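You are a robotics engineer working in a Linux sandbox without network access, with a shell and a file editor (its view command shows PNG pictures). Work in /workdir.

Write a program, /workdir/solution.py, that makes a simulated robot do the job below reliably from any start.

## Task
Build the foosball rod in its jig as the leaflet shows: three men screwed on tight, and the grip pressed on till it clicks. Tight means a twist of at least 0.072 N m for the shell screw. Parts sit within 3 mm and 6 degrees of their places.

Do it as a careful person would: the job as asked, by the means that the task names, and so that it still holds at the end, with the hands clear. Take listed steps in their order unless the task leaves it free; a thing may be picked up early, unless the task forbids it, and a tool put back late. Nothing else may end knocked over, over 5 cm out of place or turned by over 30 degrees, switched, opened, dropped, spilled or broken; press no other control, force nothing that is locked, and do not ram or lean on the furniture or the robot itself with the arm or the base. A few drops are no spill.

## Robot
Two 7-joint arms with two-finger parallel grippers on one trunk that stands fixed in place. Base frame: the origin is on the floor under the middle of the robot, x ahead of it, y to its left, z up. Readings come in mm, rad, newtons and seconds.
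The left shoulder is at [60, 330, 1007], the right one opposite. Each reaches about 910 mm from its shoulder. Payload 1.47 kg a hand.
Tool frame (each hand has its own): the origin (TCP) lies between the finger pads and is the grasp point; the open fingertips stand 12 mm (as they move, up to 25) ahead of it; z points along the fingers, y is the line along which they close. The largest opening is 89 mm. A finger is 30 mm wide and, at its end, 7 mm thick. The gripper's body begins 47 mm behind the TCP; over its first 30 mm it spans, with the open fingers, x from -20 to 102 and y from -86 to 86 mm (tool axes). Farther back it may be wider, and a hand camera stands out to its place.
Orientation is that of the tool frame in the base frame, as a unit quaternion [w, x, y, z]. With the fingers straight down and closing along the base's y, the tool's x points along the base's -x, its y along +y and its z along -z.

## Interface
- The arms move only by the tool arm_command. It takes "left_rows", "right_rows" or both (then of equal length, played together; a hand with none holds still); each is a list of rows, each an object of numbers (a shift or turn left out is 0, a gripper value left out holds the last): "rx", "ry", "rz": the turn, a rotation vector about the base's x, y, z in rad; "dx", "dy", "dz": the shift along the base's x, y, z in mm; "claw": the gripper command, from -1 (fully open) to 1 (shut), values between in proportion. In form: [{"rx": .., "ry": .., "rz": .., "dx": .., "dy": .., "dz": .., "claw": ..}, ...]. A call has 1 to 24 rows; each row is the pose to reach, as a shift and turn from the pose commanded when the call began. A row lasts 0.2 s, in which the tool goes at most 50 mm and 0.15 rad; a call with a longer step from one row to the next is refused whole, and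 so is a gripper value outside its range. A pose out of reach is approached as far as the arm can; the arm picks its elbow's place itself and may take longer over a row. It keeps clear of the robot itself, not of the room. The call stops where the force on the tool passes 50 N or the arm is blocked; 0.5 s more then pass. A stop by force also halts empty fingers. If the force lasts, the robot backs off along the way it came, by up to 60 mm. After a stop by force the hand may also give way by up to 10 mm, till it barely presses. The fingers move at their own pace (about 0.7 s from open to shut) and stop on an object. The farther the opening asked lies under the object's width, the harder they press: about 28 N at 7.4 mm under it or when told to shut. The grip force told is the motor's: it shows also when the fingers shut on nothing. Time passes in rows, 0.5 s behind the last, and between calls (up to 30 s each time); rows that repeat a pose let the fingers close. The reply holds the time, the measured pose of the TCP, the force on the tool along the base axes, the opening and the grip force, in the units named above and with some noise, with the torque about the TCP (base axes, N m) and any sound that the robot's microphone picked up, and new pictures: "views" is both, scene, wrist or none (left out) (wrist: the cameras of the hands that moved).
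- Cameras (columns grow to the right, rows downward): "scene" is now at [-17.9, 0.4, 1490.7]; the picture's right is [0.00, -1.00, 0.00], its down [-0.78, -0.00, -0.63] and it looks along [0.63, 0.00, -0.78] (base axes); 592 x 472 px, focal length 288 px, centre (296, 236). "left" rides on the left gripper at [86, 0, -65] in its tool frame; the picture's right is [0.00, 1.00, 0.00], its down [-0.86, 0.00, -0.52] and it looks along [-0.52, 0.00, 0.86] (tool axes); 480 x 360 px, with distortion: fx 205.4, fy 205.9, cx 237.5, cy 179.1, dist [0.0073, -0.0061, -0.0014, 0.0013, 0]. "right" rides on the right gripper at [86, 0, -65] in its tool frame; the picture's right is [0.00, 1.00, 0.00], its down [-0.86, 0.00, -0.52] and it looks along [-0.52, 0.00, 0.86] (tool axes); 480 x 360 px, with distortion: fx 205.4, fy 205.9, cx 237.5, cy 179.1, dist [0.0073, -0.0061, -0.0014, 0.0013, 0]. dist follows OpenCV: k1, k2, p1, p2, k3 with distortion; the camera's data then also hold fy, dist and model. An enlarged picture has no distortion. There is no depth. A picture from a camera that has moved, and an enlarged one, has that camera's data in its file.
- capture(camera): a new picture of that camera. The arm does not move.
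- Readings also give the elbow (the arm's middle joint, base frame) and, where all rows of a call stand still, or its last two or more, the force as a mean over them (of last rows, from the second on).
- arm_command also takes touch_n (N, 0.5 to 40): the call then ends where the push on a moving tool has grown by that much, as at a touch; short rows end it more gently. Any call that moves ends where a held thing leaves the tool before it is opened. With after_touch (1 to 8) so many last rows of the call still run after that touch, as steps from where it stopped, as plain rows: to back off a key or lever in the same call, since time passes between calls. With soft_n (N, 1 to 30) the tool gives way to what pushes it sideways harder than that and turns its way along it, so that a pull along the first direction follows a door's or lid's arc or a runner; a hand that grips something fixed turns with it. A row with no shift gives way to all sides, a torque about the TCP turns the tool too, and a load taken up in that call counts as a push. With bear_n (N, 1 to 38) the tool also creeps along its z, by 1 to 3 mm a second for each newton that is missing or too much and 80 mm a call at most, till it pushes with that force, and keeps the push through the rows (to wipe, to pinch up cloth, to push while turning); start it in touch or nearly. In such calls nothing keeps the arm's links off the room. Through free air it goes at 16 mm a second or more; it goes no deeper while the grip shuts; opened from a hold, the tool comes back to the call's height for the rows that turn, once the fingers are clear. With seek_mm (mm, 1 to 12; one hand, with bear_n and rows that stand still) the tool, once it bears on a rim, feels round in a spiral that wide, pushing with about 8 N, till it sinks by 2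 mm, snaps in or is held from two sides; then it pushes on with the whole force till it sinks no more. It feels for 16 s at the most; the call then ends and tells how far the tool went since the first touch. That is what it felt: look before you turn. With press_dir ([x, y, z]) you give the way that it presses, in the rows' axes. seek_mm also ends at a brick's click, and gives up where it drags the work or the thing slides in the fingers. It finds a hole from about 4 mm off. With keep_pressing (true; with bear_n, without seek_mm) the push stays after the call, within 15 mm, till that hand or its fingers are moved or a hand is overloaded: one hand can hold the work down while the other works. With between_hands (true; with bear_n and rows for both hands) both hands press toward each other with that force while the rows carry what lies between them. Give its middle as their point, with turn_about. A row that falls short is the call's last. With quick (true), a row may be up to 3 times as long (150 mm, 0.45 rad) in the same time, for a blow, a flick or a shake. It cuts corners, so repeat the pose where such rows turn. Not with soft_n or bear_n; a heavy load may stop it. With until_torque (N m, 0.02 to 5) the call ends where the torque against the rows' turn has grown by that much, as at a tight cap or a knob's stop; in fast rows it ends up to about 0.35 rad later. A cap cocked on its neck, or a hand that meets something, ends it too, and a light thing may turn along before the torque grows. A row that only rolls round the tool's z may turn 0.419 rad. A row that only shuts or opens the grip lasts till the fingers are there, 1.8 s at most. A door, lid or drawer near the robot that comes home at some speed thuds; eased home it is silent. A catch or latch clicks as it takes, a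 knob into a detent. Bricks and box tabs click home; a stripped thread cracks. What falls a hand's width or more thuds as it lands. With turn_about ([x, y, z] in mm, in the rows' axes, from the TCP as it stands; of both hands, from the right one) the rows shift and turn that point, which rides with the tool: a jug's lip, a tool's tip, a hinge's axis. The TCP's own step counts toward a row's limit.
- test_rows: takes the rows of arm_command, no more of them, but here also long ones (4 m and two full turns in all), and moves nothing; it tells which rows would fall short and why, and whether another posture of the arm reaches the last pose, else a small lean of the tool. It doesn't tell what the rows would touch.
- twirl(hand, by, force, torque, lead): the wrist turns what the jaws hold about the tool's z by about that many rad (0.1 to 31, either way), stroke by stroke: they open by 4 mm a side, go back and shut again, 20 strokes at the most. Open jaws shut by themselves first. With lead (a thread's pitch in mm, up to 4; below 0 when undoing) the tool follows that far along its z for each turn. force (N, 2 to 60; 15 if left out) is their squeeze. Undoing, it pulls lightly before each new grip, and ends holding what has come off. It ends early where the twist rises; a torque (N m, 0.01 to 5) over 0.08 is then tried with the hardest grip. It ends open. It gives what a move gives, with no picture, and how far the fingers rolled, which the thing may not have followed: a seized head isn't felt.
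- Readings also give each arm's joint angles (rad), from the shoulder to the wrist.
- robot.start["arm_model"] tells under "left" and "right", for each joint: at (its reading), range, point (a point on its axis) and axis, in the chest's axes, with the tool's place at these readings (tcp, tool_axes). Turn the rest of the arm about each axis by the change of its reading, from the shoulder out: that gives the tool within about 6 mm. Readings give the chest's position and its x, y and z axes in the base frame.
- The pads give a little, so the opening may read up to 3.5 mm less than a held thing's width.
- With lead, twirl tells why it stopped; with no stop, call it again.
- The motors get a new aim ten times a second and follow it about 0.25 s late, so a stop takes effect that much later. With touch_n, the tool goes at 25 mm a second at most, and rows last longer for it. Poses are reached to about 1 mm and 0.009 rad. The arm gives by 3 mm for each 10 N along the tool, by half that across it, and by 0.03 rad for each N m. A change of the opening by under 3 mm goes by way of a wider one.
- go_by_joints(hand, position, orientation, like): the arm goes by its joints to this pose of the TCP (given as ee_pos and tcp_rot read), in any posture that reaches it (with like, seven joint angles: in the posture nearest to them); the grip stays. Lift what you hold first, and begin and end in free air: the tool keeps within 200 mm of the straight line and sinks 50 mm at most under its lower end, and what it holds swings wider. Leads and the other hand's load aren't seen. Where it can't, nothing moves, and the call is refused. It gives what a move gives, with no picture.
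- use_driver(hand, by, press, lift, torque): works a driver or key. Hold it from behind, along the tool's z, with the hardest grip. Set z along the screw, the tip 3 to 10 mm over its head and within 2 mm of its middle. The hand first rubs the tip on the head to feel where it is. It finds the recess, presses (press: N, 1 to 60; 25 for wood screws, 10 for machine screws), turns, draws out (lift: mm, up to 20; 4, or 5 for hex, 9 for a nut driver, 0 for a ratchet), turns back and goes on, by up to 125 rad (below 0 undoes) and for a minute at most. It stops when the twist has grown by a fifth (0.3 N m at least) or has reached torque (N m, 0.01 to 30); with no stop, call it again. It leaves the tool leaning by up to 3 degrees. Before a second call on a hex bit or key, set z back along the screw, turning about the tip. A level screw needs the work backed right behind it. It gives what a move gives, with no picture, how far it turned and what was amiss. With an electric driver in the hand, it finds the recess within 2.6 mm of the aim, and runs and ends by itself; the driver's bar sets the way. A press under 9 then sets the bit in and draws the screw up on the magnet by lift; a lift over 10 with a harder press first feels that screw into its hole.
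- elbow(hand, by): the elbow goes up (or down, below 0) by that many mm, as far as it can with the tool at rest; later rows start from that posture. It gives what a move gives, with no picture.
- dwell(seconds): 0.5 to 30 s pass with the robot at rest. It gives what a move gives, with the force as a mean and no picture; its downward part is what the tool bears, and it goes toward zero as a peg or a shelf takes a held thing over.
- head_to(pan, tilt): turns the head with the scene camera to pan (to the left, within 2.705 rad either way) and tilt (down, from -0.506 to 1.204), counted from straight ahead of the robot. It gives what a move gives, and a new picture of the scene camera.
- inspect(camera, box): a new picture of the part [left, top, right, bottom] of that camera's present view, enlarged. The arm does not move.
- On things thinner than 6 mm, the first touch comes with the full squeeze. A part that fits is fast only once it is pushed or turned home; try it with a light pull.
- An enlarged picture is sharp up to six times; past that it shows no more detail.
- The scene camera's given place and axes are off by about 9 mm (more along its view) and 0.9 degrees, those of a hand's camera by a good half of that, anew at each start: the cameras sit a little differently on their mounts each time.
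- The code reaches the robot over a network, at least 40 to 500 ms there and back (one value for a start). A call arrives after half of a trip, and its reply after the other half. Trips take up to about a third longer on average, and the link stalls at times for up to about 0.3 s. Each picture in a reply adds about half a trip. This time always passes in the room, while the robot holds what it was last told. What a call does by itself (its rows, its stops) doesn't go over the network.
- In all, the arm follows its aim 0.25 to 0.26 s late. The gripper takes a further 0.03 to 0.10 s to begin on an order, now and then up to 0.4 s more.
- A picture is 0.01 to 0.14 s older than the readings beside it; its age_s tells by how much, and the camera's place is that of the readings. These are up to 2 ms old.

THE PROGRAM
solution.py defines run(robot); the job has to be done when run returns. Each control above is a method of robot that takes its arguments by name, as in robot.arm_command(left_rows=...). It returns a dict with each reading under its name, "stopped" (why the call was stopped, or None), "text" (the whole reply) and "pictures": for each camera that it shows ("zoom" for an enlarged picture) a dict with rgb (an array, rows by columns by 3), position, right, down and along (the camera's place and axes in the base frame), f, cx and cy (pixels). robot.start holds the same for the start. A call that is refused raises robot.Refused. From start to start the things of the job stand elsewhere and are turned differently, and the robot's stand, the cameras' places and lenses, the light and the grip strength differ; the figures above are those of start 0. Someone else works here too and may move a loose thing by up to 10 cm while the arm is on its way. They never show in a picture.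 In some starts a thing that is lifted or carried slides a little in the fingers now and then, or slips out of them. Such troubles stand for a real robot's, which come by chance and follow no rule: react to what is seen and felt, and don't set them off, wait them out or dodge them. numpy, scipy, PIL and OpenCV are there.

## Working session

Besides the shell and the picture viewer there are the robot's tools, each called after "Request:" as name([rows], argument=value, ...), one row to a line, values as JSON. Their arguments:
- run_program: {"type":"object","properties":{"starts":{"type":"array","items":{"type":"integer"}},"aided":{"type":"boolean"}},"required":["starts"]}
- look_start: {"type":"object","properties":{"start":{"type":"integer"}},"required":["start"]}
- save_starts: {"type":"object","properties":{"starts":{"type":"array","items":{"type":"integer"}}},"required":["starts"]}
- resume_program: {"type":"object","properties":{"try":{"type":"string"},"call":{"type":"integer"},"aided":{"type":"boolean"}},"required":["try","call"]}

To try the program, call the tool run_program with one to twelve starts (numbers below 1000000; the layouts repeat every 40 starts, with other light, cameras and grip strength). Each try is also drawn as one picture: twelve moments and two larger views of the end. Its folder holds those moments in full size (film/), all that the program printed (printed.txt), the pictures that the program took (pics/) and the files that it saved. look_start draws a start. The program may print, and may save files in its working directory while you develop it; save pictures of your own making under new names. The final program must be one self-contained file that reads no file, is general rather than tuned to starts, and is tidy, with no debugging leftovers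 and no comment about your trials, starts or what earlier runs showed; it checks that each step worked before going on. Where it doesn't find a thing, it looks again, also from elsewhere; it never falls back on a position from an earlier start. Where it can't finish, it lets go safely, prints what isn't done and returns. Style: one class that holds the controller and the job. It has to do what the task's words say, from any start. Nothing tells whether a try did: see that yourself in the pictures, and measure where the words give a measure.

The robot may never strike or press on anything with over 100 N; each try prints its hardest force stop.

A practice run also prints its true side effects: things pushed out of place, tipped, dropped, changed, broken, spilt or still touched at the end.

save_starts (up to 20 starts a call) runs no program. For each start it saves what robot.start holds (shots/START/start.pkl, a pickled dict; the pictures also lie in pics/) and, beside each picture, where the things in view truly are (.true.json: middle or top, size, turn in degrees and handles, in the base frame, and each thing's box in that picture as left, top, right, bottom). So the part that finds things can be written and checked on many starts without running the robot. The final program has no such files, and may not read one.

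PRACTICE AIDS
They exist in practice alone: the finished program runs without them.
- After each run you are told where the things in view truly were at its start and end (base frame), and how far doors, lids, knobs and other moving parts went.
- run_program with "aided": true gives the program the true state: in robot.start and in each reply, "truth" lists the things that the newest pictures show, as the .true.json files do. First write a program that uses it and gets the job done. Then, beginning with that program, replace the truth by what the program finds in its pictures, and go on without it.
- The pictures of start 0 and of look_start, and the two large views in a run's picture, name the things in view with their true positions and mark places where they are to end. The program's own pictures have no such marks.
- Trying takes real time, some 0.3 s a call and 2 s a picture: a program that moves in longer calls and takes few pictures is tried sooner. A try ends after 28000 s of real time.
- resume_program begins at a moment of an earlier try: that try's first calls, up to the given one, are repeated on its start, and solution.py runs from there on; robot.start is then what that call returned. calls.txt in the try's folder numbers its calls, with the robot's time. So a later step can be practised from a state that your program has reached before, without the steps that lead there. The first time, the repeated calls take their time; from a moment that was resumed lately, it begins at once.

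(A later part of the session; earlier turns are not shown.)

```bash
cd /workdir/dev; cat p3_core.py
```

```text
def reach_margin(hand, tool):
    """How much farther the arm could stretch at this pose of the tool."""
    toward = tool[:3, 3] - WRIST_BACK * tool[:3, 2] - SHOULDER[hand]
    aside = toward - (toward @ tool[:3, 2]) * tool[:3, 2]
    return ARM_REACH - np.linalg.norm(toward - WRIST_ASIDE * unit(aside))


def raised(hand, tool, lift):
    """The pose lifted, and drawn in where the arm would be too short for that."""
    higher = shifted(tool, UP * lift)
    short = min(reach_margin(hand, tool), 25) - reach_margin(hand, higher)
    return shifted(higher, 1.5 * max(short, 0) * unit((SHOULDER[hand] - tool[:3, 3]) * (1, 1, 0)))


def bearing(hand, tool):
    """The direction from the shoulder to the wrist."""
    x, y, _ = tool[:3, 3] - WRIST_BACK * tool[:3, 2] - SHOULDER[hand]
    return np.arctan2(y, x)


def wrist_twist(hand, tool):
    return wrap(heading_and_lean(tool)[0] - bearing(hand, tool))


def within_reach(hand, tool):
    """The arm gets there with the last joint off its stops and the wrist still bent."""
    toward = unit(tool[:3, 3] - WRIST_BACK * tool[:3, 2] - SHOULDER[hand])
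    margin = reach_margin(hand, tool)
    return (6 < margin < ARM_REACH - 170 and abs(wrist_twist(hand, tool)) < 2.65
            and np.arcsin(toward @ tool[:3, 2]) < np.interp(margin, (0, 100, 300), (0.85, 0.5, 0.15)))


def grasp_options(thing, square):
    """Ways to grip a resting thing: cost, tool pose and the width between the fingers.

    Square ones hold it as it has to be held to be fitted or used.
    """
    yaw, floor = yaw_of(thing.pose), apply(thing.pose, CLOUDS[thing.kind])[:, 2].min()
    headings, rolls, pitches = (yaw, yaw + np.pi), (0, 0.1, -0.1), np.linspace(-0.6, 0.6, 9)
    depth, least, lift = 12.0, 3.5, 1.5
    if thing.kind == "screw":
        spots, rolls, depth, least, lift = [(0, (24, 0, 0), 2 * HEAD_RADIUS)], [0], 6.0, 4.0, 1.0
        headings = np.arange(24) * np.pi / 12
    elif thing.kind == "driver":
        spots, rolls = [(0, (-58, 0, 0), HANDLE_WIDTH)], np.linspace(-0.45, 0.45, 7)
        if square:
            headings, pitches = [yaw + np.pi], [-0.2]
    elif thing.kind == "grip":
        spots = [(abs(x + 15) / 40, (x, 0, 0), GRIP_WIDTH) for x in (-15, 0, -30, 15, 30)[:3 if square else 5]]
        rolls = np.linspace(-0.48, 0.48, 9)
        if square:
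            headings, pitches = [yaw + np.pi], np.linspace(-0.3, 0.3, 7)
    else:
        top, least = SHELL_THICK * (thing.kind == "front"), 1.0
        spots = [(abs(x + 5) / 40, (x, 0, top), 32.0) for x in (-5, -15, 5, -25)]
        spots += [(2.0, (32.4, 0, top), 22.0), (2.0, (-50, 0, top), 19.0)]
        if square:
            headings, rolls, pitches = [yaw], [0], (0, 0.12, -0.12)
            spots = [(0, (-26, 0, top), 32.0)]
            if thing.kind == "back":
                spots, lift = [(abs(x + 2) / 40, (x, 0, top), 32.0) for x in (-2, -14)], 4.8
    for (cost, point, width), heading, pitch, roll in product(spots, headings, pitches, rolls):
        rotation = tool_axes(heading) @ turn((0, pitch, 0)) @ turn((roll, 0, 0))
        tool = pose(apply(thing.pose, point) - rotation[:, 2] * (finger_reach(width) - depth), rotation)
        tips = corners((-15, 15), np.array([-1, 1]) * (width / 2 + 11), [finger_reach(width)])
        back = max(floor + lift - apply(tool, tips)[:, 2].min(), 0) / -rotation[2, 2]
        if depth - back >= least:
            yield cost + 3 * abs(pitch) + 5 * abs(roll), tool @ pose((0, 0, -back)), width


def held_as(thing, tool):
    """The thing's pose in the tool's frame; a grip rolls its flats against the pads."""
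    in_hand = inverse(tool) @ thing.pose
    if thing.kind in ("grip", "driver"):
        in_hand = in_hand @ pose((0, 0, 0), turn((np.arctan(in_hand[1, 2] / in_hand[1, 1]), 0, 0)))
    return in_hand


def driving_pose(in_hand, tip, azimuth):
    """The tool's pose that holds the screwdriver upright on a point, the fingers pointing to azimuth."""
    x, y, _ = STANDING.T @ in_hand[2, :3]
    rotation = turn(UP * (azimuth - np.arctan2(y, x))) @ STANDING.T
    return pose(tip - rotation @ DRIVER_TIP, rotation) @ inverse(in_hand)


def outward(hand, point):
    return np.arctan2(*(point - SHOULDER[hand])[1::-1])


def driving_span(hand, in_hand, head):
    """How far the hand can circle round a screw to either side."""
    return max((span for span in np.arange(0.5, 1.12, 0.05) if reach_margin(
        hand, driving_pose(in_hand, head + UP * 10, outward(hand, head) + span)) > 18), default=0.0)


def cheapest(plans):
    return min(filter(None, plans), key=lambda plan: plan.cost, default=None)


class Trouble(Exception):
    """A step has not worked."""


class OutOfReach(Trouble):
    """An arm has fallen short of a pose."""


class RodBuilder:
    """The controller and the job."""

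    def __init__(self, robot):
        self.robot = robot
        self.readings = dict(robot.start)
        self.cameras = dict(robot.start["pictures"])
        self.mounts = {}
        for hand in HANDS:
            view = make_view(self.cameras[hand])
            self.mounts[hand] = inverse(self.tool(hand)) @ pose(view.position, view.axes)
        self.mount_error = {camera: np.zeros(6) for camera in CAMERAS}
        self.sightings = []
        self.jig = None
        self.things = []
        self.clutter = np.zeros((0, 3))
        self.held = {hand: None for hand in HANDS}
        self.failed_grasps = []
        self.heard = ""

    # ---------------------------------------------------------------- readings

    def call(self, control, **arguments):
        reply = getattr(self.robot, control)(**arguments)
        self.readings.update(reply)
        self.heard += reply.get("heard", "")
        return reply

    def tool(self, hand):
        w, x, y, z = self.readings[hand + "_tcp_rot"]
        return pose(self.readings[hand + "_ee_pos"], Rotation.from_quat([x, y, z, w]).as_matrix())

    def opening(self, hand):
        return self.readings[hand + "_gripper_width"]

    def force(self, hand):
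        return np.array(self.readings[hand + "_contact_force"])

    def in_jig(self, point):
        return apply(inverse(self.jig), point)

    # ------------------------------------------------------------------ motion

    def path(self, hand, goal):
        """The poses on the way to a goal, by share of the way, and the turn that it takes."""
        start = self.tool(hand)
        (heading, lean), (end_heading, end_lean) = heading_and_lean(start), heading_and_lean(goal)
        twist = SIDE[hand] * self.readings[hand + "_joint angles"][6]
        twist += wrap(wrist_twist(hand, start) - twist)
        change = wrap(end_heading - heading)
        if abs(change) > 0.5:
            change = wrist_twist(hand, goal) - twist + bearing(hand, goal) - bearing(hand, start)

        def at(share):
            return pose(start[:3, 3] + share * (goal[:3, 3] - start[:3, 3]),
                        tool_axes(heading + share * change, lean + share * (end_lean - lean)))

        return at, np.hypot(change, 1.3 * np.linalg.norm(end_lean - lean))

    def move(self, goals, step=40.0, hold=0, opening=None, **options):
        """Moves the hands together in straight lines; gives why they stopped early, or None."""
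        paths = {hand: self.path(hand, goal) for hand, goal in goals.items()}
        count = max(max(angle / 0.13, np.linalg.norm(at(1)[:3, 3] - at(0)[:3, 3]) / step)
                    for at, angle in paths.values())
        shares = np.r_[np.linspace(0, 1, int(count) + 2), np.ones(hold)]
        for first in range(0, len(shares) - 1, 22):
            rows = {hand + "_rows": [make_row(at(shares[first]), at(share), opening)
                                     for share in shares[first + 1:first + 23]]
                    for hand, (at, _) in paths.items()}
            stopped = self.call("arm_command", **rows, **options)["stopped"]
            if stopped:
                return stopped
        return None

    def go(self, goals, **options):
        """A move through free air, which has to arrive."""
        for _ in range(3):
            stopped = self.move(goals, **options)
            self.check_load()
            if stopped and "force" in stopped:
                raise Trouble("a hand met something on its way")
            if all(gap(self.tool(hand), goal) < 5 for hand, goal in goals.items()):
                return
        raise OutOfReach("a pose is out of reach")

    def swing_to(self, hand, goal, wrist_bend=None):
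        """Goes by the joints, which also brings the elbow back up."""
        margins, margin = (0, 160, 330, 450), reach_margin(hand, goal)
        shoulder, elbow = (np.interp(margin, margins, angles)
                           for angles in ((1.1, 0.43, -0.06, -0.5), (0.7, 1.89, 2.56, 2.9)))
        like = [-SIDE[hand] * bearing(hand, goal), shoulder, 0, elbow, 0,
                wrist_bend or np.pi - shoulder - elbow, SIDE[hand] * wrist_twist(hand, goal)]
        x, y, z, w = Rotation.from_matrix(goal[:3, :3]).as_quat().tolist()
        try:
            self.call("go_by_joints", hand=hand, position=goal[:3, 3].tolist(), orientation=[w, x, y, z],
                      like=[float(angle) for angle in like])
        except self.robot.Refused:
            pass
        self.check_load()
        if gap(self.tool(hand), goal) > 10:
            self.go({hand: goal})

    def follow(self, hand, poses, **options):
        """Passes through poses that lie no more than a row apart."""
        start = self.tool(hand)
        return self.call("arm_command", **{hand + "_rows": [make_row(start, at) for at in poses]}, **options)["stopped"]

    def above(self, hand, tool, level):
        """The pose lifted until all that the hand carries is over a level."""
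        return raised(hand, tool, max(level - self.lowest(hand, tool), 0.0))

    def rise(self, hand, level):
        goal = self.above(hand, self.tool(hand), level)
        if gap(goal, self.tool(hand)) > 3:
            self.go({hand: goal}, step=30)

    def travel(self, hand, goal, opening=None, alone=True):
        """Up, across over whatever stands in between, and down to the goal."""
        other = HANDS[hand == "left"]
        if alone:
            self.park(other)
        level = self.top_between(self.tool(hand)[:3, 3], goal[:3, 3]) + 12
        if self.held[hand] or gap(self.tool(hand), goal) < 110:
            try:
                self.rise(hand, level)
                self.go({hand: self.above(hand, goal, level)}, opening=opening, hold=1)
                if gap(self.tool(hand), goal) > 3:
                    self.go({hand: goal}, step=15, hold=1)
                return
            except OutOfReach:
                pass
        self.rise(hand, level + SWING_SAG)
        self.swing_to(hand, self.above(hand, goal, level + SWING_SAG))
        self.go({hand: goal}, step=25, opening=opening, hold=1)

    def park(self, *hands):
        for hand in hands:
            goal = pose(PARKING[hand], tool_axes(SIDE[hand] * np.pi / 2))
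            if gap(self.tool(hand), goal) > 20:
                self.rise(hand, self.top_between(self.tool(hand)[:3, 3], PARKING[hand]) + 12 + SWING_SAG)
                self.swing_to(hand, goal)

    def lowest(self, hand, tool):
        points = np.vstack([box_corners(box) for box in finger_boxes(30.0)[:2]])
        if self.held[hand]:
            points = np.vstack([points, apply(self.held[hand].in_hand, CLOUDS[self.held[hand].kind])])
        return apply(tool, points)[:, 2].min()

    def top_between(self, start, end):
        if self.jig is None:
            return -np.inf
        points = self.obstacles()
        way = (end - start)[:2]
        share = np.clip((points[:, :2] - start[:2]) @ way / max(way @ way, 1e-9), 0, 1)
        near = np.linalg.norm(points[:, :2] - start[:2] - np.outer(share, way), axis=1) < 110
        near &= points[:, 2] < self.jig[2, 3] + 60
        return points[near, 2].max(initial=self.jig[2, 3] + 15)

    def obstacles(self, but=None):
        held = [but, *self.held.values()]
        return np.vstack([apply(self.jig, FIXTURE_CLOUD), self.clutter] + [
            apply(thing.pose, CLOUDS[thing.kind]) for thing in self.things
            if not any(thing is other for other in held)])

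    def check_load(self):
        for hand, thing in self.held.items():
            if thing and self.opening(hand) < thing.gripped_width - 3.5:
                self.held[hand] = None
                raise Trouble(f"the {NAMES[thing.kind]} slipped out of the {hand} hand")

    # ----------------------------------------------------------------- looking

    def aim(self, camera):
        """The camera's view as it stands now, without taking a picture."""
        picture = dict(self.cameras[camera])
        if camera in HANDS:
            place = self.tool(camera) @ self.mounts[camera]
            picture.update(zip(("right", "down", "along", "position"), place[:3].T))
        return make_view(picture, self.mount_error[camera])

    def enlarge(self, camera, middle, zoom):
        size = np.array(self.cameras[camera]["rgb"].shape[1::-1])
        half = size / 2 / np.clip(zoom, 1, 6)
        middle = np.clip(middle, half, size - half)
        box = np.clip(np.round([*(middle - half), *(middle + half)]), 0, [*size, *size])
        picture = self.call("inspect", camera=camera, box=box.tolist())["pictures"]["zoom"]
        view = make_view(picture, self.mount_error[camera])
        if camera in HANDS:
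            view.hidden = [apply(self.tool(camera), box_corners(box + FINGER_MARGIN))
                           for box in finger_boxes(self.opening(camera))]
        return view

    def look(self, camera, points):
        """An enlarged picture that holds these points."""
        view = self.aim(camera)
        size = np.array(view.rgb.shape[1::-1])
        pixels = np.clip(project(view, points), 0, size)
        low, high = pixels.min(0), pixels.max(0)
        return self.enlarge(camera, (low + high) / 2, (size / np.maximum(high - low, 1)).min())

    # ------------------------------------------------------------- calibration

    def sight_label(self, camera, index, window):
        frame = self.jig @ pose(LABELS[index])
        half = np.array(LABEL_SIZE) / 2 + window
        if not in_picture(self.aim(camera), project(self.aim(camera), frame[:3, 3]), 20):
            return False
        view = self.look(camera, apply(frame, corners(*np.c_[-half, half], [0])))
        pixel = find_label(view, frame, window, 0.4 if camera == "scene" else 0.15)
        if pixel is not None:
            self.sightings.append((camera, {**view.picture, "rgb": None}, index, pixel))
            self.adjust()
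        return pixel is not None

    def adjust(self):
        """Fits the jig's pose and the cameras' mounting errors to all sightings of its labels."""
        spread = np.array([5.0, 5.0, 5.0, 0.008, 0.008, 0.008])

        def misses(values):
            jig, errors = flat(values[:3], values[3]), dict(zip(CAMERAS, values[4:].reshape(3, 6)))
            result = [errors[camera] / spread / (1.5 if camera == "scene" else 1) for camera in CAMERAS]
            result.append([(values[2] - USUAL_HEIGHT) / 40, values[3]])
            for camera, picture, index, pixel in self.sightings:
                view, label = make_view(picture, errors[camera]), apply(jig, LABELS[index])
                miss = (project(view, label) - pixel) / 0.6
                result.append(miss / (1 + (miss / 4) ** 2) ** 0.25)
            return np.concatenate(result)

        first = np.r_[self.jig[:3, 3], yaw_of(self.jig), np.ravel([self.mount_error[c] for c in CAMERAS])]
        values = least_squares(misses, first, x_scale=np.r_[3, 3, 3, 0.006, np.tile(spread, 3)]).x
        self.jig = flat(values[:3], values[3])
        self.mount_error = dict(zip(CAMERAS, values[4:].reshape(3, 6)))

    def turn_head(self, pan, tilt):
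        self.cameras["scene"] = self.call("head_to", pan=pan, tilt=tilt)["pictures"]["scene"]

    def locate_jig(self):
        for pan, tilt in ((0.0, 0.85), (0.4, 0.85), (-0.4, 0.85), (0.0, 0.6)):
            self.turn_head(pan, tilt)
            self.jig, self.sightings = find_jig(self.aim("scene"), USUAL_HEIGHT), []
            if self.jig is not None and sum(self.sight_label("scene", i, 45) for i in (1, 0, 2)) >= 2:
                return
        self.jig = None
        raise Trouble("the jig is not to be seen")

    def calibrate(self, hand):
        """Looks at two of the jig's labels from all round, to learn how the hand's camera sits."""
        pair = (1, 1 + int(SIDE[hand]))
        middle = apply(self.jig, LABELS[list(pair)].mean(0))
        heading, count = outward(hand, middle), 0
        for index, (twist, lean, distance) in enumerate((
                (2.3, 0, 240), (0.8, 0.35, 170), (-0.8, -0.35, 260), (-2.3, 0, 170),
                (-1.5, 0.3, 220), (0, 0, 170), (1.5, -0.3, 220))):
            rotation = tool_axes(heading - SIDE[hand] * twist, turn(UP * heading)[:, 0] * lean)
            tool = pose(middle - rotation @ apply(self.mounts[hand], (0, 0, distance)), rotation)
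            if within_reach(hand, tool):
                self.travel(hand, tool)
                self.call("dwell", seconds=0.5)
                for label in pair:
                    count += self.sight_label(hand, label, np.interp(count, (0, 1, 4), (35, 22, 8)))
            if index >= 3 and count >= 7:
                return
        raise Trouble(f"the {hand} camera does not find the jig's labels")

    def table_views(self):
        """The whole table in enlarged pictures of the scene camera."""
        view = self.aim("scene")
        pixels = project(view, apply(self.jig, corners(*TABLE, [-PLATE_THICK])))
        size = np.array(view.rgb.shape[1::-1])
        low, high = np.clip(pixels.min(0) - 4, 0, size), np.clip(pixels.max(0) + 4, 0, size)
        zoom = min(size[1] / (high[1] - low[1]), 4.5)
        width = size[0] / zoom
        count = int(np.ceil((high[0] - low[0] - 12) / (width - 12)))
        return [self.enlarge("scene", (column, (low[1] + high[1]) / 2), zoom)
                for column in np.linspace(low[0] + width / 2, high[0] - width / 2, count)]
```

```bash
cd /workdir/dev; sed -n 1,300p p4_job.py
```

```text
    # ------------------------------------------------------------ what is where

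    def support(self, point):
        """The height of the plate or the table under a point."""
        x, y, _ = self.in_jig(point)
        on_plate = PLATE[0][0] < x < PLATE[0][1] and PLATE[1][0] < y < PLATE[1][1]
        return self.jig[2, 3] - (0 if on_plate else PLATE_THICK)

    def loose(self, kind):
        return [thing for thing in self.things if thing.kind == kind and not thing.done]

    def known_bodies(self):
        return [body for thing in self.things for body in bodies_of(thing.kind, thing.pose)]

    def recognise(self, views, frame, half, covered=()):
        """Adds the things that the views show round a frame's origin and that are not known yet."""
        def add(found):
            self.things += [thing for thing in found if all(
                np.linalg.norm(middle_of(thing) - middle_of(other)) > (9 if other.kind == "screw" else 20)
                for other in self.things)]

        if not self.loose("driver"):
            add(find_drivers(views, frame, half, self.support))
        add(find_red_parts(views, frame, half, self.support))
        labels = [apply(self.jig, label + corners((-7, 7), (-15, 15), [0])) for label in LABELS]
        add(find_screws(views, frame, half, self.support, self.known_bodies() + labels + list(covered)))

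    def survey(self):
        """Finds all that lies loose on the table."""
        self.park(*HANDS)
        views = self.table_views()
        table = shifted(self.jig, -UP * PLATE_THICK)
        self.things = [thing for thing in self.things if thing.done]
        if not any(thing.kind == "rod" for thing in self.things):
            self.things.append(Record(kind="rod", pose=self.jig @ flat(ROD_ON_REST, np.pi / 2), done=False))
        leaflet = find_leaflet(views, table)
        covered = [] if leaflet is None else [apply(leaflet, LEAFLET)]
        self.recognise(views, table @ pose((*np.mean(TABLE, 1), 0)), np.ptp(TABLE, axis=1) / 2, covered)
        fixtures = [apply(self.jig, body) for body in FIXTURE_BODIES]
        self.clutter = find_clutter(views, table, self.known_bodies() + fixtures + covered)
        if leaflet is not None:
            self.clutter = np.vstack([self.clutter, apply(leaflet, LEAFLET_CLOUD)])

    def find(self, kind):
        """The loose things of a kind. Where none is known, the head looks again, then the hands do."""
        if not self.loose(kind):
            self.survey()
        for x, y in product((100, -110), (160, -160, 450, -450)):
            if self.loose(kind):
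                break
            frame = self.jig @ pose((x, y, -PLATE_THICK))
            hand = HANDS[int(frame[1, 3] < 0)]
            for pitch in (0.5, 0.75, 1.0):
                rotation = tool_axes(outward(hand, frame[:3, 3])) @ turn((0, pitch, 0))
                tool = pose(frame[:3, 3] - rotation @ apply(self.mounts[hand], (0, 0, 290)), rotation)
                if within_reach(hand, tool) and self.clearance(tool, 30, self.obstacles()) > 9:
                    self.travel(hand, tool)
                    self.recognise([self.look(hand, apply(frame, corners((-120, 120), (-180, 180), [0])))],
                                   frame, (130, 190))
                    break
        if not self.loose(kind):
            raise Trouble(f"no loose {NAMES[kind]} is to be seen")
        return self.loose(kind)

    def refit(self, hand, kind, guess, freedom, margin):
        """The pose of a thing that the hand's camera sees near a guess, and how much of it was seen."""
        points = apply(guess, np.vstack(MODELS[kind].parts))
        view = self.look(hand, (points[:, None] + corners(*[(-margin, margin)] * 2, [0])).reshape(-1, 3))
        if self.held[hand] and gap(self.held_pose(hand), guess) > 1:
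            view.hidden += bodies_of(self.held[hand].kind, self.held_pose(hand))
        reaches = [reach for reach in (16, 8, 4, 2, 1, 0.7) if reach <= margin]
        place, share = fit_outline([view], MODELS[kind], guess, freedom, reaches)
        return Record(pose=place, share=share, view=view)

    # ---------------------------------------------------------------- planning

    def clearance(self, tool, opening, obstacles):
        near = obstacles[np.linalg.norm(obstacles - tool[:3, 3], axis=1) < 260]
        boxes, points = hand_boxes(opening), apply(inverse(tool), near)
        inside = np.all((points > boxes[:, 0].min(0) - 10) & (points < boxes[:, 1].max(0) + 10), 1)
        return box_clearance(boxes, points[inside])

    def plan(self, thing, goals, square=False, hands=HANDS, obstacles=None):
        """The best grasp that lifts a thing from where it rests and sets it at one of the goals, or None."""
        obstacles, options = self.obstacles(but=thing) if obstacles is None else obstacles, []
        for cost, tool, width in grasp_options(thing, square):
            cost += sum(max(3 - gap(tool, failed) / 50, 1) for failed in self.failed_grasps
                        if np.linalg.norm((tool - failed)[:3, 3]) < 25)
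            for hand in hands:
                if within_reach(hand, tool):
                    in_hand = held_as(thing, tool)
                    for extra, goal in goals:
                        end = goal @ inverse(in_hand)
                        if within_reach(hand, end):
                            strain = sum(0.15 * abs(wrist_twist(hand, at)) + max(25 - reach_margin(hand, at), 0) / 25
                                         for at in (tool, end))
                            options.append((cost + extra + strain, hand, tool, width, goal, end))
        best = None
        for cost, hand, tool, width, goal, end in sorted(options, key=lambda option: option[0]):
            if best and cost >= best.cost:
                break
            for play in (14.0, 7.0):
                room = self.clearance(tool, width + play, obstacles)
                total = cost + max(6 - room, 0) / 3 + (14 - play) / 10
                if room > 0.5 and not (best and total >= best.cost) and (
                        square or self.clearance(end, width + 7, obstacles) > 0.5):
                    best = Record(cost=total, hand=hand, thing=thing, grasp=inverse(thing.pose) @ tool,
                                  width=width, opening=width + play, goal=goal)
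        return best

    def free_spots(self, thing):
        """Resting poses with room all round and off the rod's line, those on the plate or nearby first."""
        obstacles = self.obstacles(but=thing)
        height = self.in_jig(thing.pose[:3, 3])[2] + self.jig[2, 3] - self.support(thing.pose[:3, 3])
        spots = [(-58, y + 17 * way, 0, way * np.pi / 2) for y, way in product((-95, 95), (-1, 1))
                 if thing.kind in ("back", "front")]
        yaws = (np.pi / 2,) if thing.kind == "grip" else np.arange(4) * np.pi / 2
        spots += sorted(product(range(-170, 200, 15), range(-570, 600, 30), [-PLATE_THICK], yaws),
                        key=lambda spot: np.linalg.norm(self.in_jig(middle_of(thing)) - spot[:3]))
        trees = {z: cKDTree(obstacles[obstacles[:, 2] > self.jig[2, 3] + z + 1][:, :2]) for z in (0, -PLATE_THICK)}
        lean = pose((0, 0, 0), turn(-UP * yaw_of(thing.pose)) @ thing.pose[:3, :3] if thing.kind == "screw" else np.eye(3))
        for x, y, z, yaw in spots:
            spot = self.jig @ flat((x, y, z + RESTING_HEIGHT.get(thing.kind, height + PLATE_THICK)), yaw) @ lean
            points = apply(spot, CLOUDS[thing.kind][::7])
            across, along, _ = self.in_jig(points).T
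            if (np.abs(across).min() > (45 if z else 30) and across.min() > TABLE[0][0] + 10
                    and np.abs(along).max() < TABLE[1][1] - 15 and trees[z].query(points[:, :2])[0].min() > 14):
                yield spot

    # ---------------------------------------------------------------- handling

    def set_opening(self, opening, *hands):
        self.call("arm_command", **{hand + "_rows": [make_row(pose(), pose(), opening)] for hand in hands})

    def nudge(self, hand, shift, step=5.0, **options):
        """A straight shift from the pose last commanded, without a turn."""
        count = min(int(np.linalg.norm(shift) / step) + 1, 24)
        rows = [make_row(pose(), pose(np.multiply(shift, (i + 1) / count))) for i in range(count)]
        return self.call("arm_command", **{hand + "_rows": rows}, **options)["stopped"]

    def settle(self, hand, goal, tolerance, point=(0, 0, 25), axes=(1, 1, 0.5)):
        """Corrects the pose until a point of the tool is where it should be."""
        for attempt in range(10):
            tool = self.tool(hand)
            error = apply(goal, point) - apply(tool, point)
            twist = turn_vector(goal[:3, :3] @ tool[:3, :3].T)
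            askew = np.abs(twist).max() > 0.007 + 0.001 * attempt
            if np.linalg.norm(error * axes) < tolerance * (1 + attempt / 10) and not askew:
                return
            rotation = turn(0.6 * twist * askew)
            shift = 0.7 * error - (rotation - np.eye(3)) @ tool[:3, :3] @ point
            self.call("arm_command", **{hand + "_rows": [make_row(pose(), pose(shift, rotation))] * 2})

    def pick(self, plan):
        hand, thing = plan.hand, plan.thing
        self.failed_grasps.append(thing.pose @ plan.grasp)
        self.travel(hand, raised(hand, thing.pose @ plan.grasp, 50), plan.opening)
        freedom = (0.3, 6, 6, 0.001, 0.001, 0.001) if thing.kind == "screw" else (6, 6, 0.3, 0.003, 0.003, 0.1)
        seen = self.refit(hand, thing.kind, thing.pose, freedom, 12)
        if seen.share < 0.6:
            raise Trouble(f"the {NAMES[thing.kind]} is not where it was")
        thing.pose = seen.pose
        tool = thing.pose @ plan.grasp
        self.go({hand: shifted(tool, UP * 18)}, step=20)
        self.settle(hand, shifted(tool, UP * 18), 1.0)
        self.nudge(hand, tool[:3, 3] + UP * 2 - self.tool(hand)[:3, 3], touch_n=4)
        if gap(self.tool(hand), tool) > 5:
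            raise Trouble(f"the fingers landed on something at the {NAMES[thing.kind]}")
        self.settle(hand, tool, 0.6, axes=(0.7, 0.7, 1))
        self.set_opening(0, hand)
        if not -3.5 < self.opening(hand) - plan.width < 3:
            raise Trouble(f"the fingers did not get the {NAMES[thing.kind]}")
        self.failed_grasps.pop()
        thing.in_hand = pose(apply(inverse(self.tool(hand)), thing.pose[:3, 3]) * (1, 0, 1), held_as(thing, tool)[:3, :3])
        thing.gripped_width, self.held[hand] = self.opening(hand), thing
        self.nudge(hand, UP * 25, step=10)
        self.check_load()

    def held_pose(self, hand):
        return self.tool(hand) @ self.held[hand].in_hand

    def carry(self, hand, place):
        self.travel(hand, place @ inverse(self.held[hand].in_hand))

    def look_in_hand(self, hand):
        thing = self.held[hand]
        model, freedom, margin = IN_HAND[thing.kind]
        seen = self.refit(hand, model, self.held_pose(hand), freedom, margin)
        if seen.share < 0.6:
            raise Trouble(f"the {NAMES[thing.kind]} has shifted in the fingers")
        thing.in_hand = inverse(self.tool(hand)) @ seen.pose

    def let_go(self, hand, play=7.0):
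        thing = self.held[hand]
        thing.pose, self.held[hand] = self.held_pose(hand), None
        self.set_opening(thing.gripped_width + 1 + play, hand)
        self.nudge(hand, UP * 45, step=10)

    def put_down(self, hand, place):
        thing = self.held[hand]
        self.carry(hand, shifted(place, UP * 12))
        self.nudge(hand, -UP * 18, step=3, touch_n=2.5)
        self.let_go(hand)
        thing.pose = place

    def set_aside(self, things, goals):
        """Moves one of the things to a spot from where it can be taken to one of the goals."""
        plans = []
        for thing in things:
            onward = ((self.plan(Record(kind=thing.kind, pose=spot), goals, True, obstacles=self.obstacles(thing)), spot)
                      for spot in self.free_spots(thing))
            plans.append(self.plan(thing, list(islice(((plan.cost, spot) for plan, spot in onward if plan), 8))))
        plan = cheapest(plans)
        if plan is None:
            raise Trouble(f"the {NAMES[things[0].kind]} cannot be gripped where it lies")
        self.pick(plan)
        self.put_down(plan.hand, plan.goal)

    def fetch(self, kind, goals):
        """Takes up a part so that it can go to one of the goals, with a change of grip if need be."""
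        for _ in range(2):
            plan = cheapest(self.plan(thing, goals, square=True) for thing in self.find(kind))
            if plan:
                self.pick(plan)
                return plan
            self.set_aside(self.loose(kind), goals)
        raise Trouble(f"no {NAMES[kind]} can be taken up")

    def slide_in(self, hand, place, way, rim, point=(0, 0, 0)):
        """Brings the held part to its place along a direction; where it lands on a rim, it feels round."""
        in_hand = self.held[hand].in_hand
        goal = place @ inverse(in_hand)
        self.go({hand: shifted(goal, -way * (rim + 3))}, step=10)
        self.settle(hand, shifted(goal, -way * (rim + 2)), 0.35, apply(in_hand, point), 1 - 0.6 * np.abs(way))
        self.nudge(hand, way * (rim + 4), step=1.5, touch_n=2.5)
        if way @ (goal - self.tool(hand))[:3, 3] > rim - 1.7:
            self.call("arm_command", **{hand + "_rows": [make_row(pose(), pose())] * 2},
                      bear_n=8, seek_mm=3, press_dir=way.tolist())
        self.check_load()
        return way @ (goal - self.tool(hand))[:3, 3]

    def feel_height(self, hand, point, force, opening=0.0):
        """Lowers the fingertips on a spot; gives how much higher than the point they met something."""
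        tool = pose(point + UP * finger_reach(opening), self.tool(hand)[:3, :3])
        tool = shifted(tool, UP * (point[2] - self.lowest(hand, tool) + 0.25))
        self.go({hand: shifted(tool, UP * 16)}, opening=opening, hold=3)
        self.nudge(hand, -UP * 24, step=2, touch_n=force)
        height = self.tool(hand)[2, 3] - tool[2, 3]
        self.nudge(hand, UP * 30, step=15)
        return height

    # ------------------------------------------------------------------ shells

    def home(self, nest):
        return self.jig @ pose((0, nest, SHELL_THICK))

    def seat_shell(self, kind, nest):
        home = self.home(nest)
        hand = self.fetch(kind, [(0, home)]).hand
        shell = self.held[hand]
        self.carry(hand, shifted(home, UP * 30 + self.jig[:3, 1] * 65 * (-np.sign(nest) or SIDE[hand])))
        self.look_in_hand(hand)
        self.go({hand: shifted(home, UP * 30) @ inverse(shell.in_hand)})
        self.slide_in(hand, home, -UP, 3.5 if kind == "back" else 6.0)
        self.let_go(hand)
        seen = self.refit(hand, kind, home, (2, 2, 2, 0.1, 0.1, 0.05), 8)
        error = inverse(home) @ seen.pose
        if seen.share < 0.6 or np.abs(error[:2, 3]).max() > 2.5 or np.abs(turn_vector(error[:3, :3])).max() > 0.06:
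            raise Trouble(f"the {NAMES[kind]} does not lie flat in its place")
        if kind == "front" and self.feel_height(hand, apply(home, (-2, 0, SHELL_THICK)), 10) > 2.0:
            raise Trouble("the front shell does not close on the back shell")
        shell.pose, shell.done = home, True

    # --------------------------------------------------------------------- rod

    def rod_home(self):
        return self.jig @ flat((0, STOP_FACE - ROD_LENGTH / 2, SHELL_THICK), np.pi / 2)

    def goals_of(self, kind):
        if kind == "grip":
            return [(0, self.rod_home() @ pose((-(ROD_LENGTH + GRIP_LENGTH) / 2 - 10, 0, 0)))]
        if kind == "screw":
            return self.screw_goals(NESTS[1])
        return [(0, self.home(nest)) for nest in NESTS]

    def make_room(self):
        """Moves aside what the rod would cover or hem in."""
        rod = apply(self.rod_home(), CLOUDS["rod"])
        for thing in [thing for kind in ("front", "grip", "screw") for thing in self.loose(kind)]:
            x, y, z = self.in_jig(apply(thing.pose, CLOUDS[thing.kind])).T
            distance = np.abs(x[np.abs(y) < ROD_LENGTH / 2 + 12]).min(initial=99)
            if distance < (32 if z.max() > 2 else 13) or distance < 40 and not self.plan(
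                    thing, [(0, thing.pose)], obstacles=np.vstack([self.obstacles(but=thing), rod])):
                self.set_aside([thing], self.goals_of(thing.kind))

    def rod_grasp(self, hand, rod, roll):
        """Where along the rod a hand has most room: its poses where the rod lies and in the jig."""
        obstacles, options = self.obstacles(but=rod), []
        for along in np.arange(310, 391, 10) * SIDE[hand]:
```

```bash
cd /workdir/dev; sed -n 300,600p p4_job.py
```

```text
        for along in np.arange(310, 391, 10) * SIDE[hand]:
            tools = [place @ pose((along, 0, 0), tool_axes((hand == "right") * np.pi, (-angle, 0, 0)))
                     @ pose((0, 0, 8.5 - finger_reach(2 * ROD_RADIUS)))
                     for place, angle in ((rod.pose, roll), (self.rod_home(), 0))]
            room = min(self.clearance(tools[0], 34, obstacles), self.clearance(tools[1], 26, obstacles))
            if min(reach_margin(hand, tool) for tool in tools) > 15:
                options.append((min(room, 8) - abs(abs(along) - 340) / 100, tools))
        return max(options, key=lambda option: option[0], default=(None, None))[1]

    def lay_rod(self):
        self.make_room()
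        rod, along = self.loose("rod")[0], self.jig[:3, 1]
        for roll in np.arange(0, 0.6, 0.06):
            grasps = {hand: self.rod_grasp(hand, rod, roll) for hand in HANDS}
            if all(grasps.values()):
                break
        else:
            raise Trouble("the rod is out of reach")
        starts, ends = ({hand: grasps[hand][i] for hand in HANDS} for i in (0, 1))

        def both(poses, shift):
            return {hand: shifted(poses[hand], shift) for hand in HANDS}

        for hand in HANDS:
            self.travel(hand, raised(hand, starts[hand], 50), 36, alone=False)
        seen = self.refit("left", "bumper", rod.pose, (8, 2, 0.5, 0.001, 0.001, 0.001), 16)
        if seen.share < 0.5 or gap(seen.pose, rod.pose) > 5:
            raise Trouble("the rod is not where it was")
        self.go(both(starts, UP * 20), step=15, hold=1)
        for hand in HANDS:
            self.settle(hand, shifted(starts[hand], UP * 20), 1.0)
        self.move(starts, step=5, touch_n=5)
        if any(gap(self.tool(hand), starts[hand]) > 5 for hand in HANDS):
            raise Trouble("the fingers landed on something at the rod")
        for hand in HANDS:
            self.settle(hand, starts[hand], 0.7)
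        self.set_opening(0, *HANDS)
        if any(abs(self.opening(hand) - 2 * ROD_RADIUS) > 3 for hand in HANDS):
            raise Trouble("the fingers did not get the rod")
        for hand in HANDS:
            self.held[hand] = Record(kind="rod", pose=rod.pose, in_hand=inverse(self.tool(hand)) @ rod.pose,
                                     gripped_width=self.opening(hand))
        self.go(both(starts, UP * 38), step=10)
        self.go(both(ends, UP * 28 - along * 8), step=15)
        self.go(both(ends, UP * 10 - along * 8), step=8, hold=1)
        if not self.move(both(ends, UP * 10 + along * 20), step=1.5, touch_n=4):
            raise Trouble("the rod does not meet the stop")
        ends = {hand: shifted(ends[hand], along * (along @ (self.tool(hand) - ends[hand])[:3, 3] - 0.4)) for hand in HANDS}
        for hand in HANDS:
            self.settle(hand, shifted(ends[hand], UP * 8), 0.6)
        self.move(both(ends, -UP * 2), step=1.5, touch_n=5)
        self.held = dict.fromkeys(HANDS)
        self.set_opening(26, *HANDS)
        self.go({hand: shifted(self.tool(hand), UP * 50) for hand in HANDS}, step=15)
        seen = self.refit("left", "bumper", self.rod_home(), (8, 2, 2, 0.001, 0.001, 0.001), 8)
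        if seen.share < 0.5 or gap(seen.pose, self.rod_home()) > 4:
            raise Trouble("the rod does not lie in the grooves against the stop")
        rod.pose, rod.done = self.rod_home(), True

    # ------------------------------------------------------------------ screws

    def screw_goals(self, nest):
        hole = apply(self.home(nest), HOLE)
        return [(0, pose(hole - UP * 8, turn(UP * angle) @ STANDING)) for angle in np.arange(12) * np.pi / 6]

    def locate_hole(self, hand, nest):
        """The top of a man's screw hole, as this hand's camera sees it."""
        seen = self.refit(hand, "front", shifted(self.home(nest), UP * 0.7), (1.5, 1.5, 0.05, 0.001, 0.001, 0.02), 6)
        if seen.share < 0.5:
            raise Trouble("the man is not to be seen in his nest")
        return apply(seen.pose, HOLE)

    def insert_screw(self, nest):
        plan = self.fetch("screw", self.screw_goals(nest))
        hand, screw = plan.hand, plan.thing
        self.carry(hand, shifted(plan.goal, UP * 16))
        self.look_in_hand(hand)
        place = pose(self.locate_hole(hand, nest) - UP * 12, plan.goal[:3, :3])
        if self.slide_in(hand, place, -UP, 12.0) > 7:
            raise Trouble("the screw does not go into its hole")
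        self.let_go(hand)
        screw.done = True

    def run_down(self, nest):
        """Turns a screw down to the shell with the fingers."""
        hole = apply(self.home(nest), HOLE)
        tools = {hand: pose(hole + UP * finger_reach(17), tool_axes(outward(hand, hole))) for hand in HANDS}
        hand = max(HANDS, key=lambda hand: reach_margin(hand, tools[hand]))
        self.travel(hand, raised(hand, tools[hand], 35), 30)
        hole = self.locate_hole(hand, nest)
        hole[2] += self.feel_height(hand, hole, 3, opening=17)
        tool = pose(hole + UP * finger_reach(17), tools[hand][:3, :3])
        for index, (clear, by, lead) in enumerate([(5.0, 18.8, 0.6), (3.0, 18.8, 0.5)] + [(1.5, 9.0, 0.01)] * 4):
            self.go({hand: shifted(tool, UP * 16)}, opening=17, hold=2)
            self.go({hand: shifted(tool, UP * clear)}, step=4)
            self.settle(hand, shifted(tool, UP * clear), 0.6, axes=(0.7, 0.7, 1))
            firm = {"force": 60, "torque": 0.1} if index >= 2 else {}
            seated = self.call("twirl", hand=hand, by=by, lead=lead, **firm)["stopped"]
            self.nudge(hand, UP * 15)
            self.go({hand: shifted(tool, UP * 20)})
            if seated or index >= 2:
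                proud = self.feel_height(hand, hole, 3) - HEAD_HEIGHT
                if proud < 0.7 and (seated or index >= 3):
                    break
        if not -1.5 < proud < 1.2:
            raise Trouble("the screw's head has not come down on the shell")

    def twist_felt(self, hand, head):
        """The torque that the screw puts up against the screwdriver; a high one is read several times."""
        values = []
        while True:
            arm = (head - self.tool(hand)[:3, 3]) / 1000
            values.append(self.readings[hand + "_ft_torque"][2] - np.cross(arm, self.force(hand))[2])
            if len(values) == 6 or np.mean(values) < 0.4 * TWIST:
                return np.mean(values)
            self.call("dwell", seconds=0.5)

    def turn_driver(self, hand, head, angle):
        """Circles clockwise round a screw while pressing the screwdriver into it."""
        angles = np.linspace(0, angle, int(abs(angle) / 0.04) + 2)[1:]
        self.call("arm_command", **{hand + "_rows": [make_row(pose(), flat((0, 0, 0), -a)) for a in angles]},
                  bear_n=10, press_dir=[0, 0, -1], keep_pressing=True,
                  turn_about=(head - self.tool(hand)[:3, 3]).tolist())
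        self.check_load()

    def sweep(self, hand, head, last):
        """Turns the screw until the fingers point to an azimuth; tells whether it became tight on the way."""
        twist = 0.0
        while twist < TWIST:
            tool = self.tool(hand)
            left = wrap(np.arctan2(tool[1, 2], tool[0, 2]) - last)
            if left < 0.08:
                break
            self.turn_driver(hand, head, min(left, 0.3 if twist < 0.7 * TWIST else 0.2))
            twist = self.twist_felt(hand, head)
        if twist > 0.4 * TWIST:
            self.turn_driver(hand, head, -min(twist / WIND_UP, 0.35))
        return twist >= TWIST

    def set_driver(self, hand, nest, azimuth):
        """Sets the screwdriver's tip into the screw's recess, and gives that place."""
        driver, head = self.held[hand], apply(self.home(nest), HOLE) + UP * HEAD_HEIGHT
        for _ in range(3):
            self.circle(hand, apply(self.jig, (-55, nest + 70 * (-np.sign(nest) or SIDE[hand]), 42)), azimuth)
            self.look_in_hand(hand)
            blade = self.refit(hand, "blade", self.held_pose(hand), (0.1, 0.3, 0.3, 0.001, 0.012, 0.012), 2.5)
            if blade.share > 0.6:
                driver.in_hand = inverse(self.tool(hand)) @ blade.pose
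            self.circle(hand, head + UP * 12, azimuth)
            head = self.locate_hole(hand, nest) + UP * HEAD_HEIGHT
            self.circle(hand, head + UP * 5, azimuth)
            self.settle(hand, driving_pose(driver.in_hand, head + UP * 4, azimuth), 0.5, apply(driver.in_hand, DRIVER_TIP))
            self.nudge(hand, -UP * 14, step=1, touch_n=3)
            early = apply(self.held_pose(hand), DRIVER_TIP)[2] - head[2]
            if abs(early) < 2.5:
                return head
            driver.in_hand = driver.in_hand @ pose((early * (1 if early > 0 else 0.5), 0, 0))
            self.nudge(hand, UP * 14)
        raise Trouble("the screwdriver's tip does not find the screw")

    def draw_driver(self, hand, head):
        """Takes the push off and lifts the tip out of the recess, easing it where it sticks."""
        for tries in range(6):
            if not self.nudge(hand, UP * 14, step=2, touch_n=3):
                return
            if tries % 3 == 2:
                self.turn_driver(hand, head, -0.08)
        raise Trouble("the screwdriver sticks in the screw")

    def hold_upright(self, hand, head, upright):
        """Swings the screwdriver between lying level and standing high over a screw."""
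        heading = outward(hand, head)
        standing = driving_pose(self.held[hand].in_hand, head + UP * 65, heading)
        level = pose(standing[:3, 3] - turn(UP * heading)[:, 0] * 120, tool_axes(heading))
        if upright:
            self.travel(hand, level)
            self.swing_to(hand, standing, wrist_bend=-0.7)
        else:
            self.nudge(hand, UP * 25, step=8)
            self.circle(hand, head + UP * 45, heading)
            self.swing_to(hand, level)

    def circle(self, hand, tip, azimuth):
        """Brings the upright screwdriver's tip to a point, with the hand going round it."""
        tool, in_hand = self.tool(hand), self.held[hand].in_hand
        start, first = apply(self.held_pose(hand), DRIVER_TIP), np.arctan2(tool[1, 2], tool[0, 2])
        change = wrap(azimuth - first)
        count = min(int(max(abs(change) / 0.1, np.linalg.norm(tip - start) / 15)) + 3, 23)
        self.follow(hand, [driving_pose(in_hand, start + share * (tip - start), first + share * change)
                           for share in np.r_[np.linspace(0, 1, count + 1)[1:], 1]])
        self.check_load()

    def tighten(self, nest):
        driver, head = self.find("driver")[0], apply(self.home(nest), HOLE) + UP * HEAD_HEIGHT
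        plans = [plan for plan in (self.plan(driver, [(0, driver.pose)], True, [hand]) for hand in HANDS) if plan]
        for plan in plans:
            plan.span = driving_span(plan.hand, held_as(driver, driver.pose @ plan.grasp), head)
            plan.cost += 40 * max(1.0 - plan.span, 0)
        plan = cheapest(plans)
        if plan is None or plan.span < 0.8:
            raise Trouble("the screwdriver cannot be brought to the screw")
        hand, heading = plan.hand, outward(plan.hand, head)
        self.pick(plan)
        self.hold_upright(hand, head, True)
        try:
            for _ in range(SWEEPS):
                head = self.set_driver(hand, nest, heading + plan.span)
                tight = self.sweep(hand, head, heading - plan.span)
                self.draw_driver(hand, head)
                if tight:
                    break
            else:
                raise Trouble("the screw does not get tight")
        finally:
            if self.held[hand]:
                self.hold_upright(hand, head, False)
        self.put_down(hand, driver.pose)

    # -------------------------------------------------------------------- grip

    def press_grip(self):
        rod = self.rod_home()
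        along, mouth = rod[:3, 0], (GRIP_LENGTH / 2, 0, 0)
        for grip in self.find("grip"):
            if grip.pose[:3, 0] @ along < 0:
                grip.pose = grip.pose @ flat((0, 0, 0), np.pi)
        plan = self.fetch("grip", self.goals_of("grip"))
        hand, grip = plan.hand, plan.thing
        self.carry(hand, plan.goal)
        self.look_in_hand(hand)
        if self.slide_in(hand, plan.goal @ pose((20, 0, 0)), along, 11.0, mouth) > 6:
            raise Trouble("the grip does not go onto the rod")
        self.heard = ""
        self.nudge(hand, along * (GRIP_DEPTH - 14), step=4, touch_n=8)
        for _ in range(8):
            if self.heard or -self.force(hand) @ along > 22:
                break
            self.nudge(hand, along * 3, step=1)
        depth = apply(inverse(rod), apply(self.held_pose(hand), mouth))[0] + ROD_LENGTH / 2
        self.nudge(hand, -along * max(-self.force(hand) @ along, 0) * 0.2)
        self.let_go(hand)
        if not self.heard or depth < GRIP_DEPTH - 5:
            raise Trouble("the grip has not clicked home")
        grip.done = True

    # --------------------------------------------------------------------- job

    def prepare(self):
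        self.park(*HANDS)
        self.locate_jig()
        for hand in HANDS:
            self.calibrate(hand)
        self.survey()

    def free_hands(self):
        """Puts back whatever the hands hold and lifts them clear."""
        for hand in HANDS:
            if self.held[hand]:
                self.put_down(hand, self.held[hand].pose)
            elif self.readings[hand + "_grasp_force"] > 5 and self.opening(hand) > 3:
                self.set_opening(self.opening(hand) + 8, hand)
                self.nudge(hand, UP * 45, step=10)

    def attempt(self, name, step):
        for tries in range(ATTEMPTS):
            try:
                if tries:
                    self.free_hands()
                    if self.jig is not None:
                        self.survey()
                step()
                return True
            except (Trouble, self.robot.Refused) as trouble:
                print(f"{name}: {trouble}")
        return False

    def steps(self):
        right, middle, left = ((name, nest) for name, nest in zip(("right", "middle", "left"), NESTS))
        yield "finding the jig", self.prepare
        for name, nest in (left, middle, right):
            yield f"the {name} back shell", partial(self.seat_shell, "back", nest)
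        yield "the rod", self.lay_rod
        for name, nest in (right, middle, left):
            yield f"the {name} front shell", partial(self.seat_shell, "front", nest)
        for name, nest in (middle, left, right):
            yield f"inserting the {name} screw", partial(self.insert_screw, nest)
            yield f"running down the {name} screw", partial(self.run_down, nest)
            yield f"tightening the {name} screw", partial(self.tighten, nest)
        yield "the grip", self.press_grip

    def run(self):
        steps = list(self.steps())
        while steps and self.attempt(*steps[0]):
            steps.pop(0)
        try:
            self.free_hands()
            self.park(*HANDS)
        except (Trouble, self.robot.Refused) as trouble:
            print(f"clearing the hands: {trouble}")
        print("Not done: " + "; ".join(name for name, _ in steps) if steps else "The rod is built.")
```

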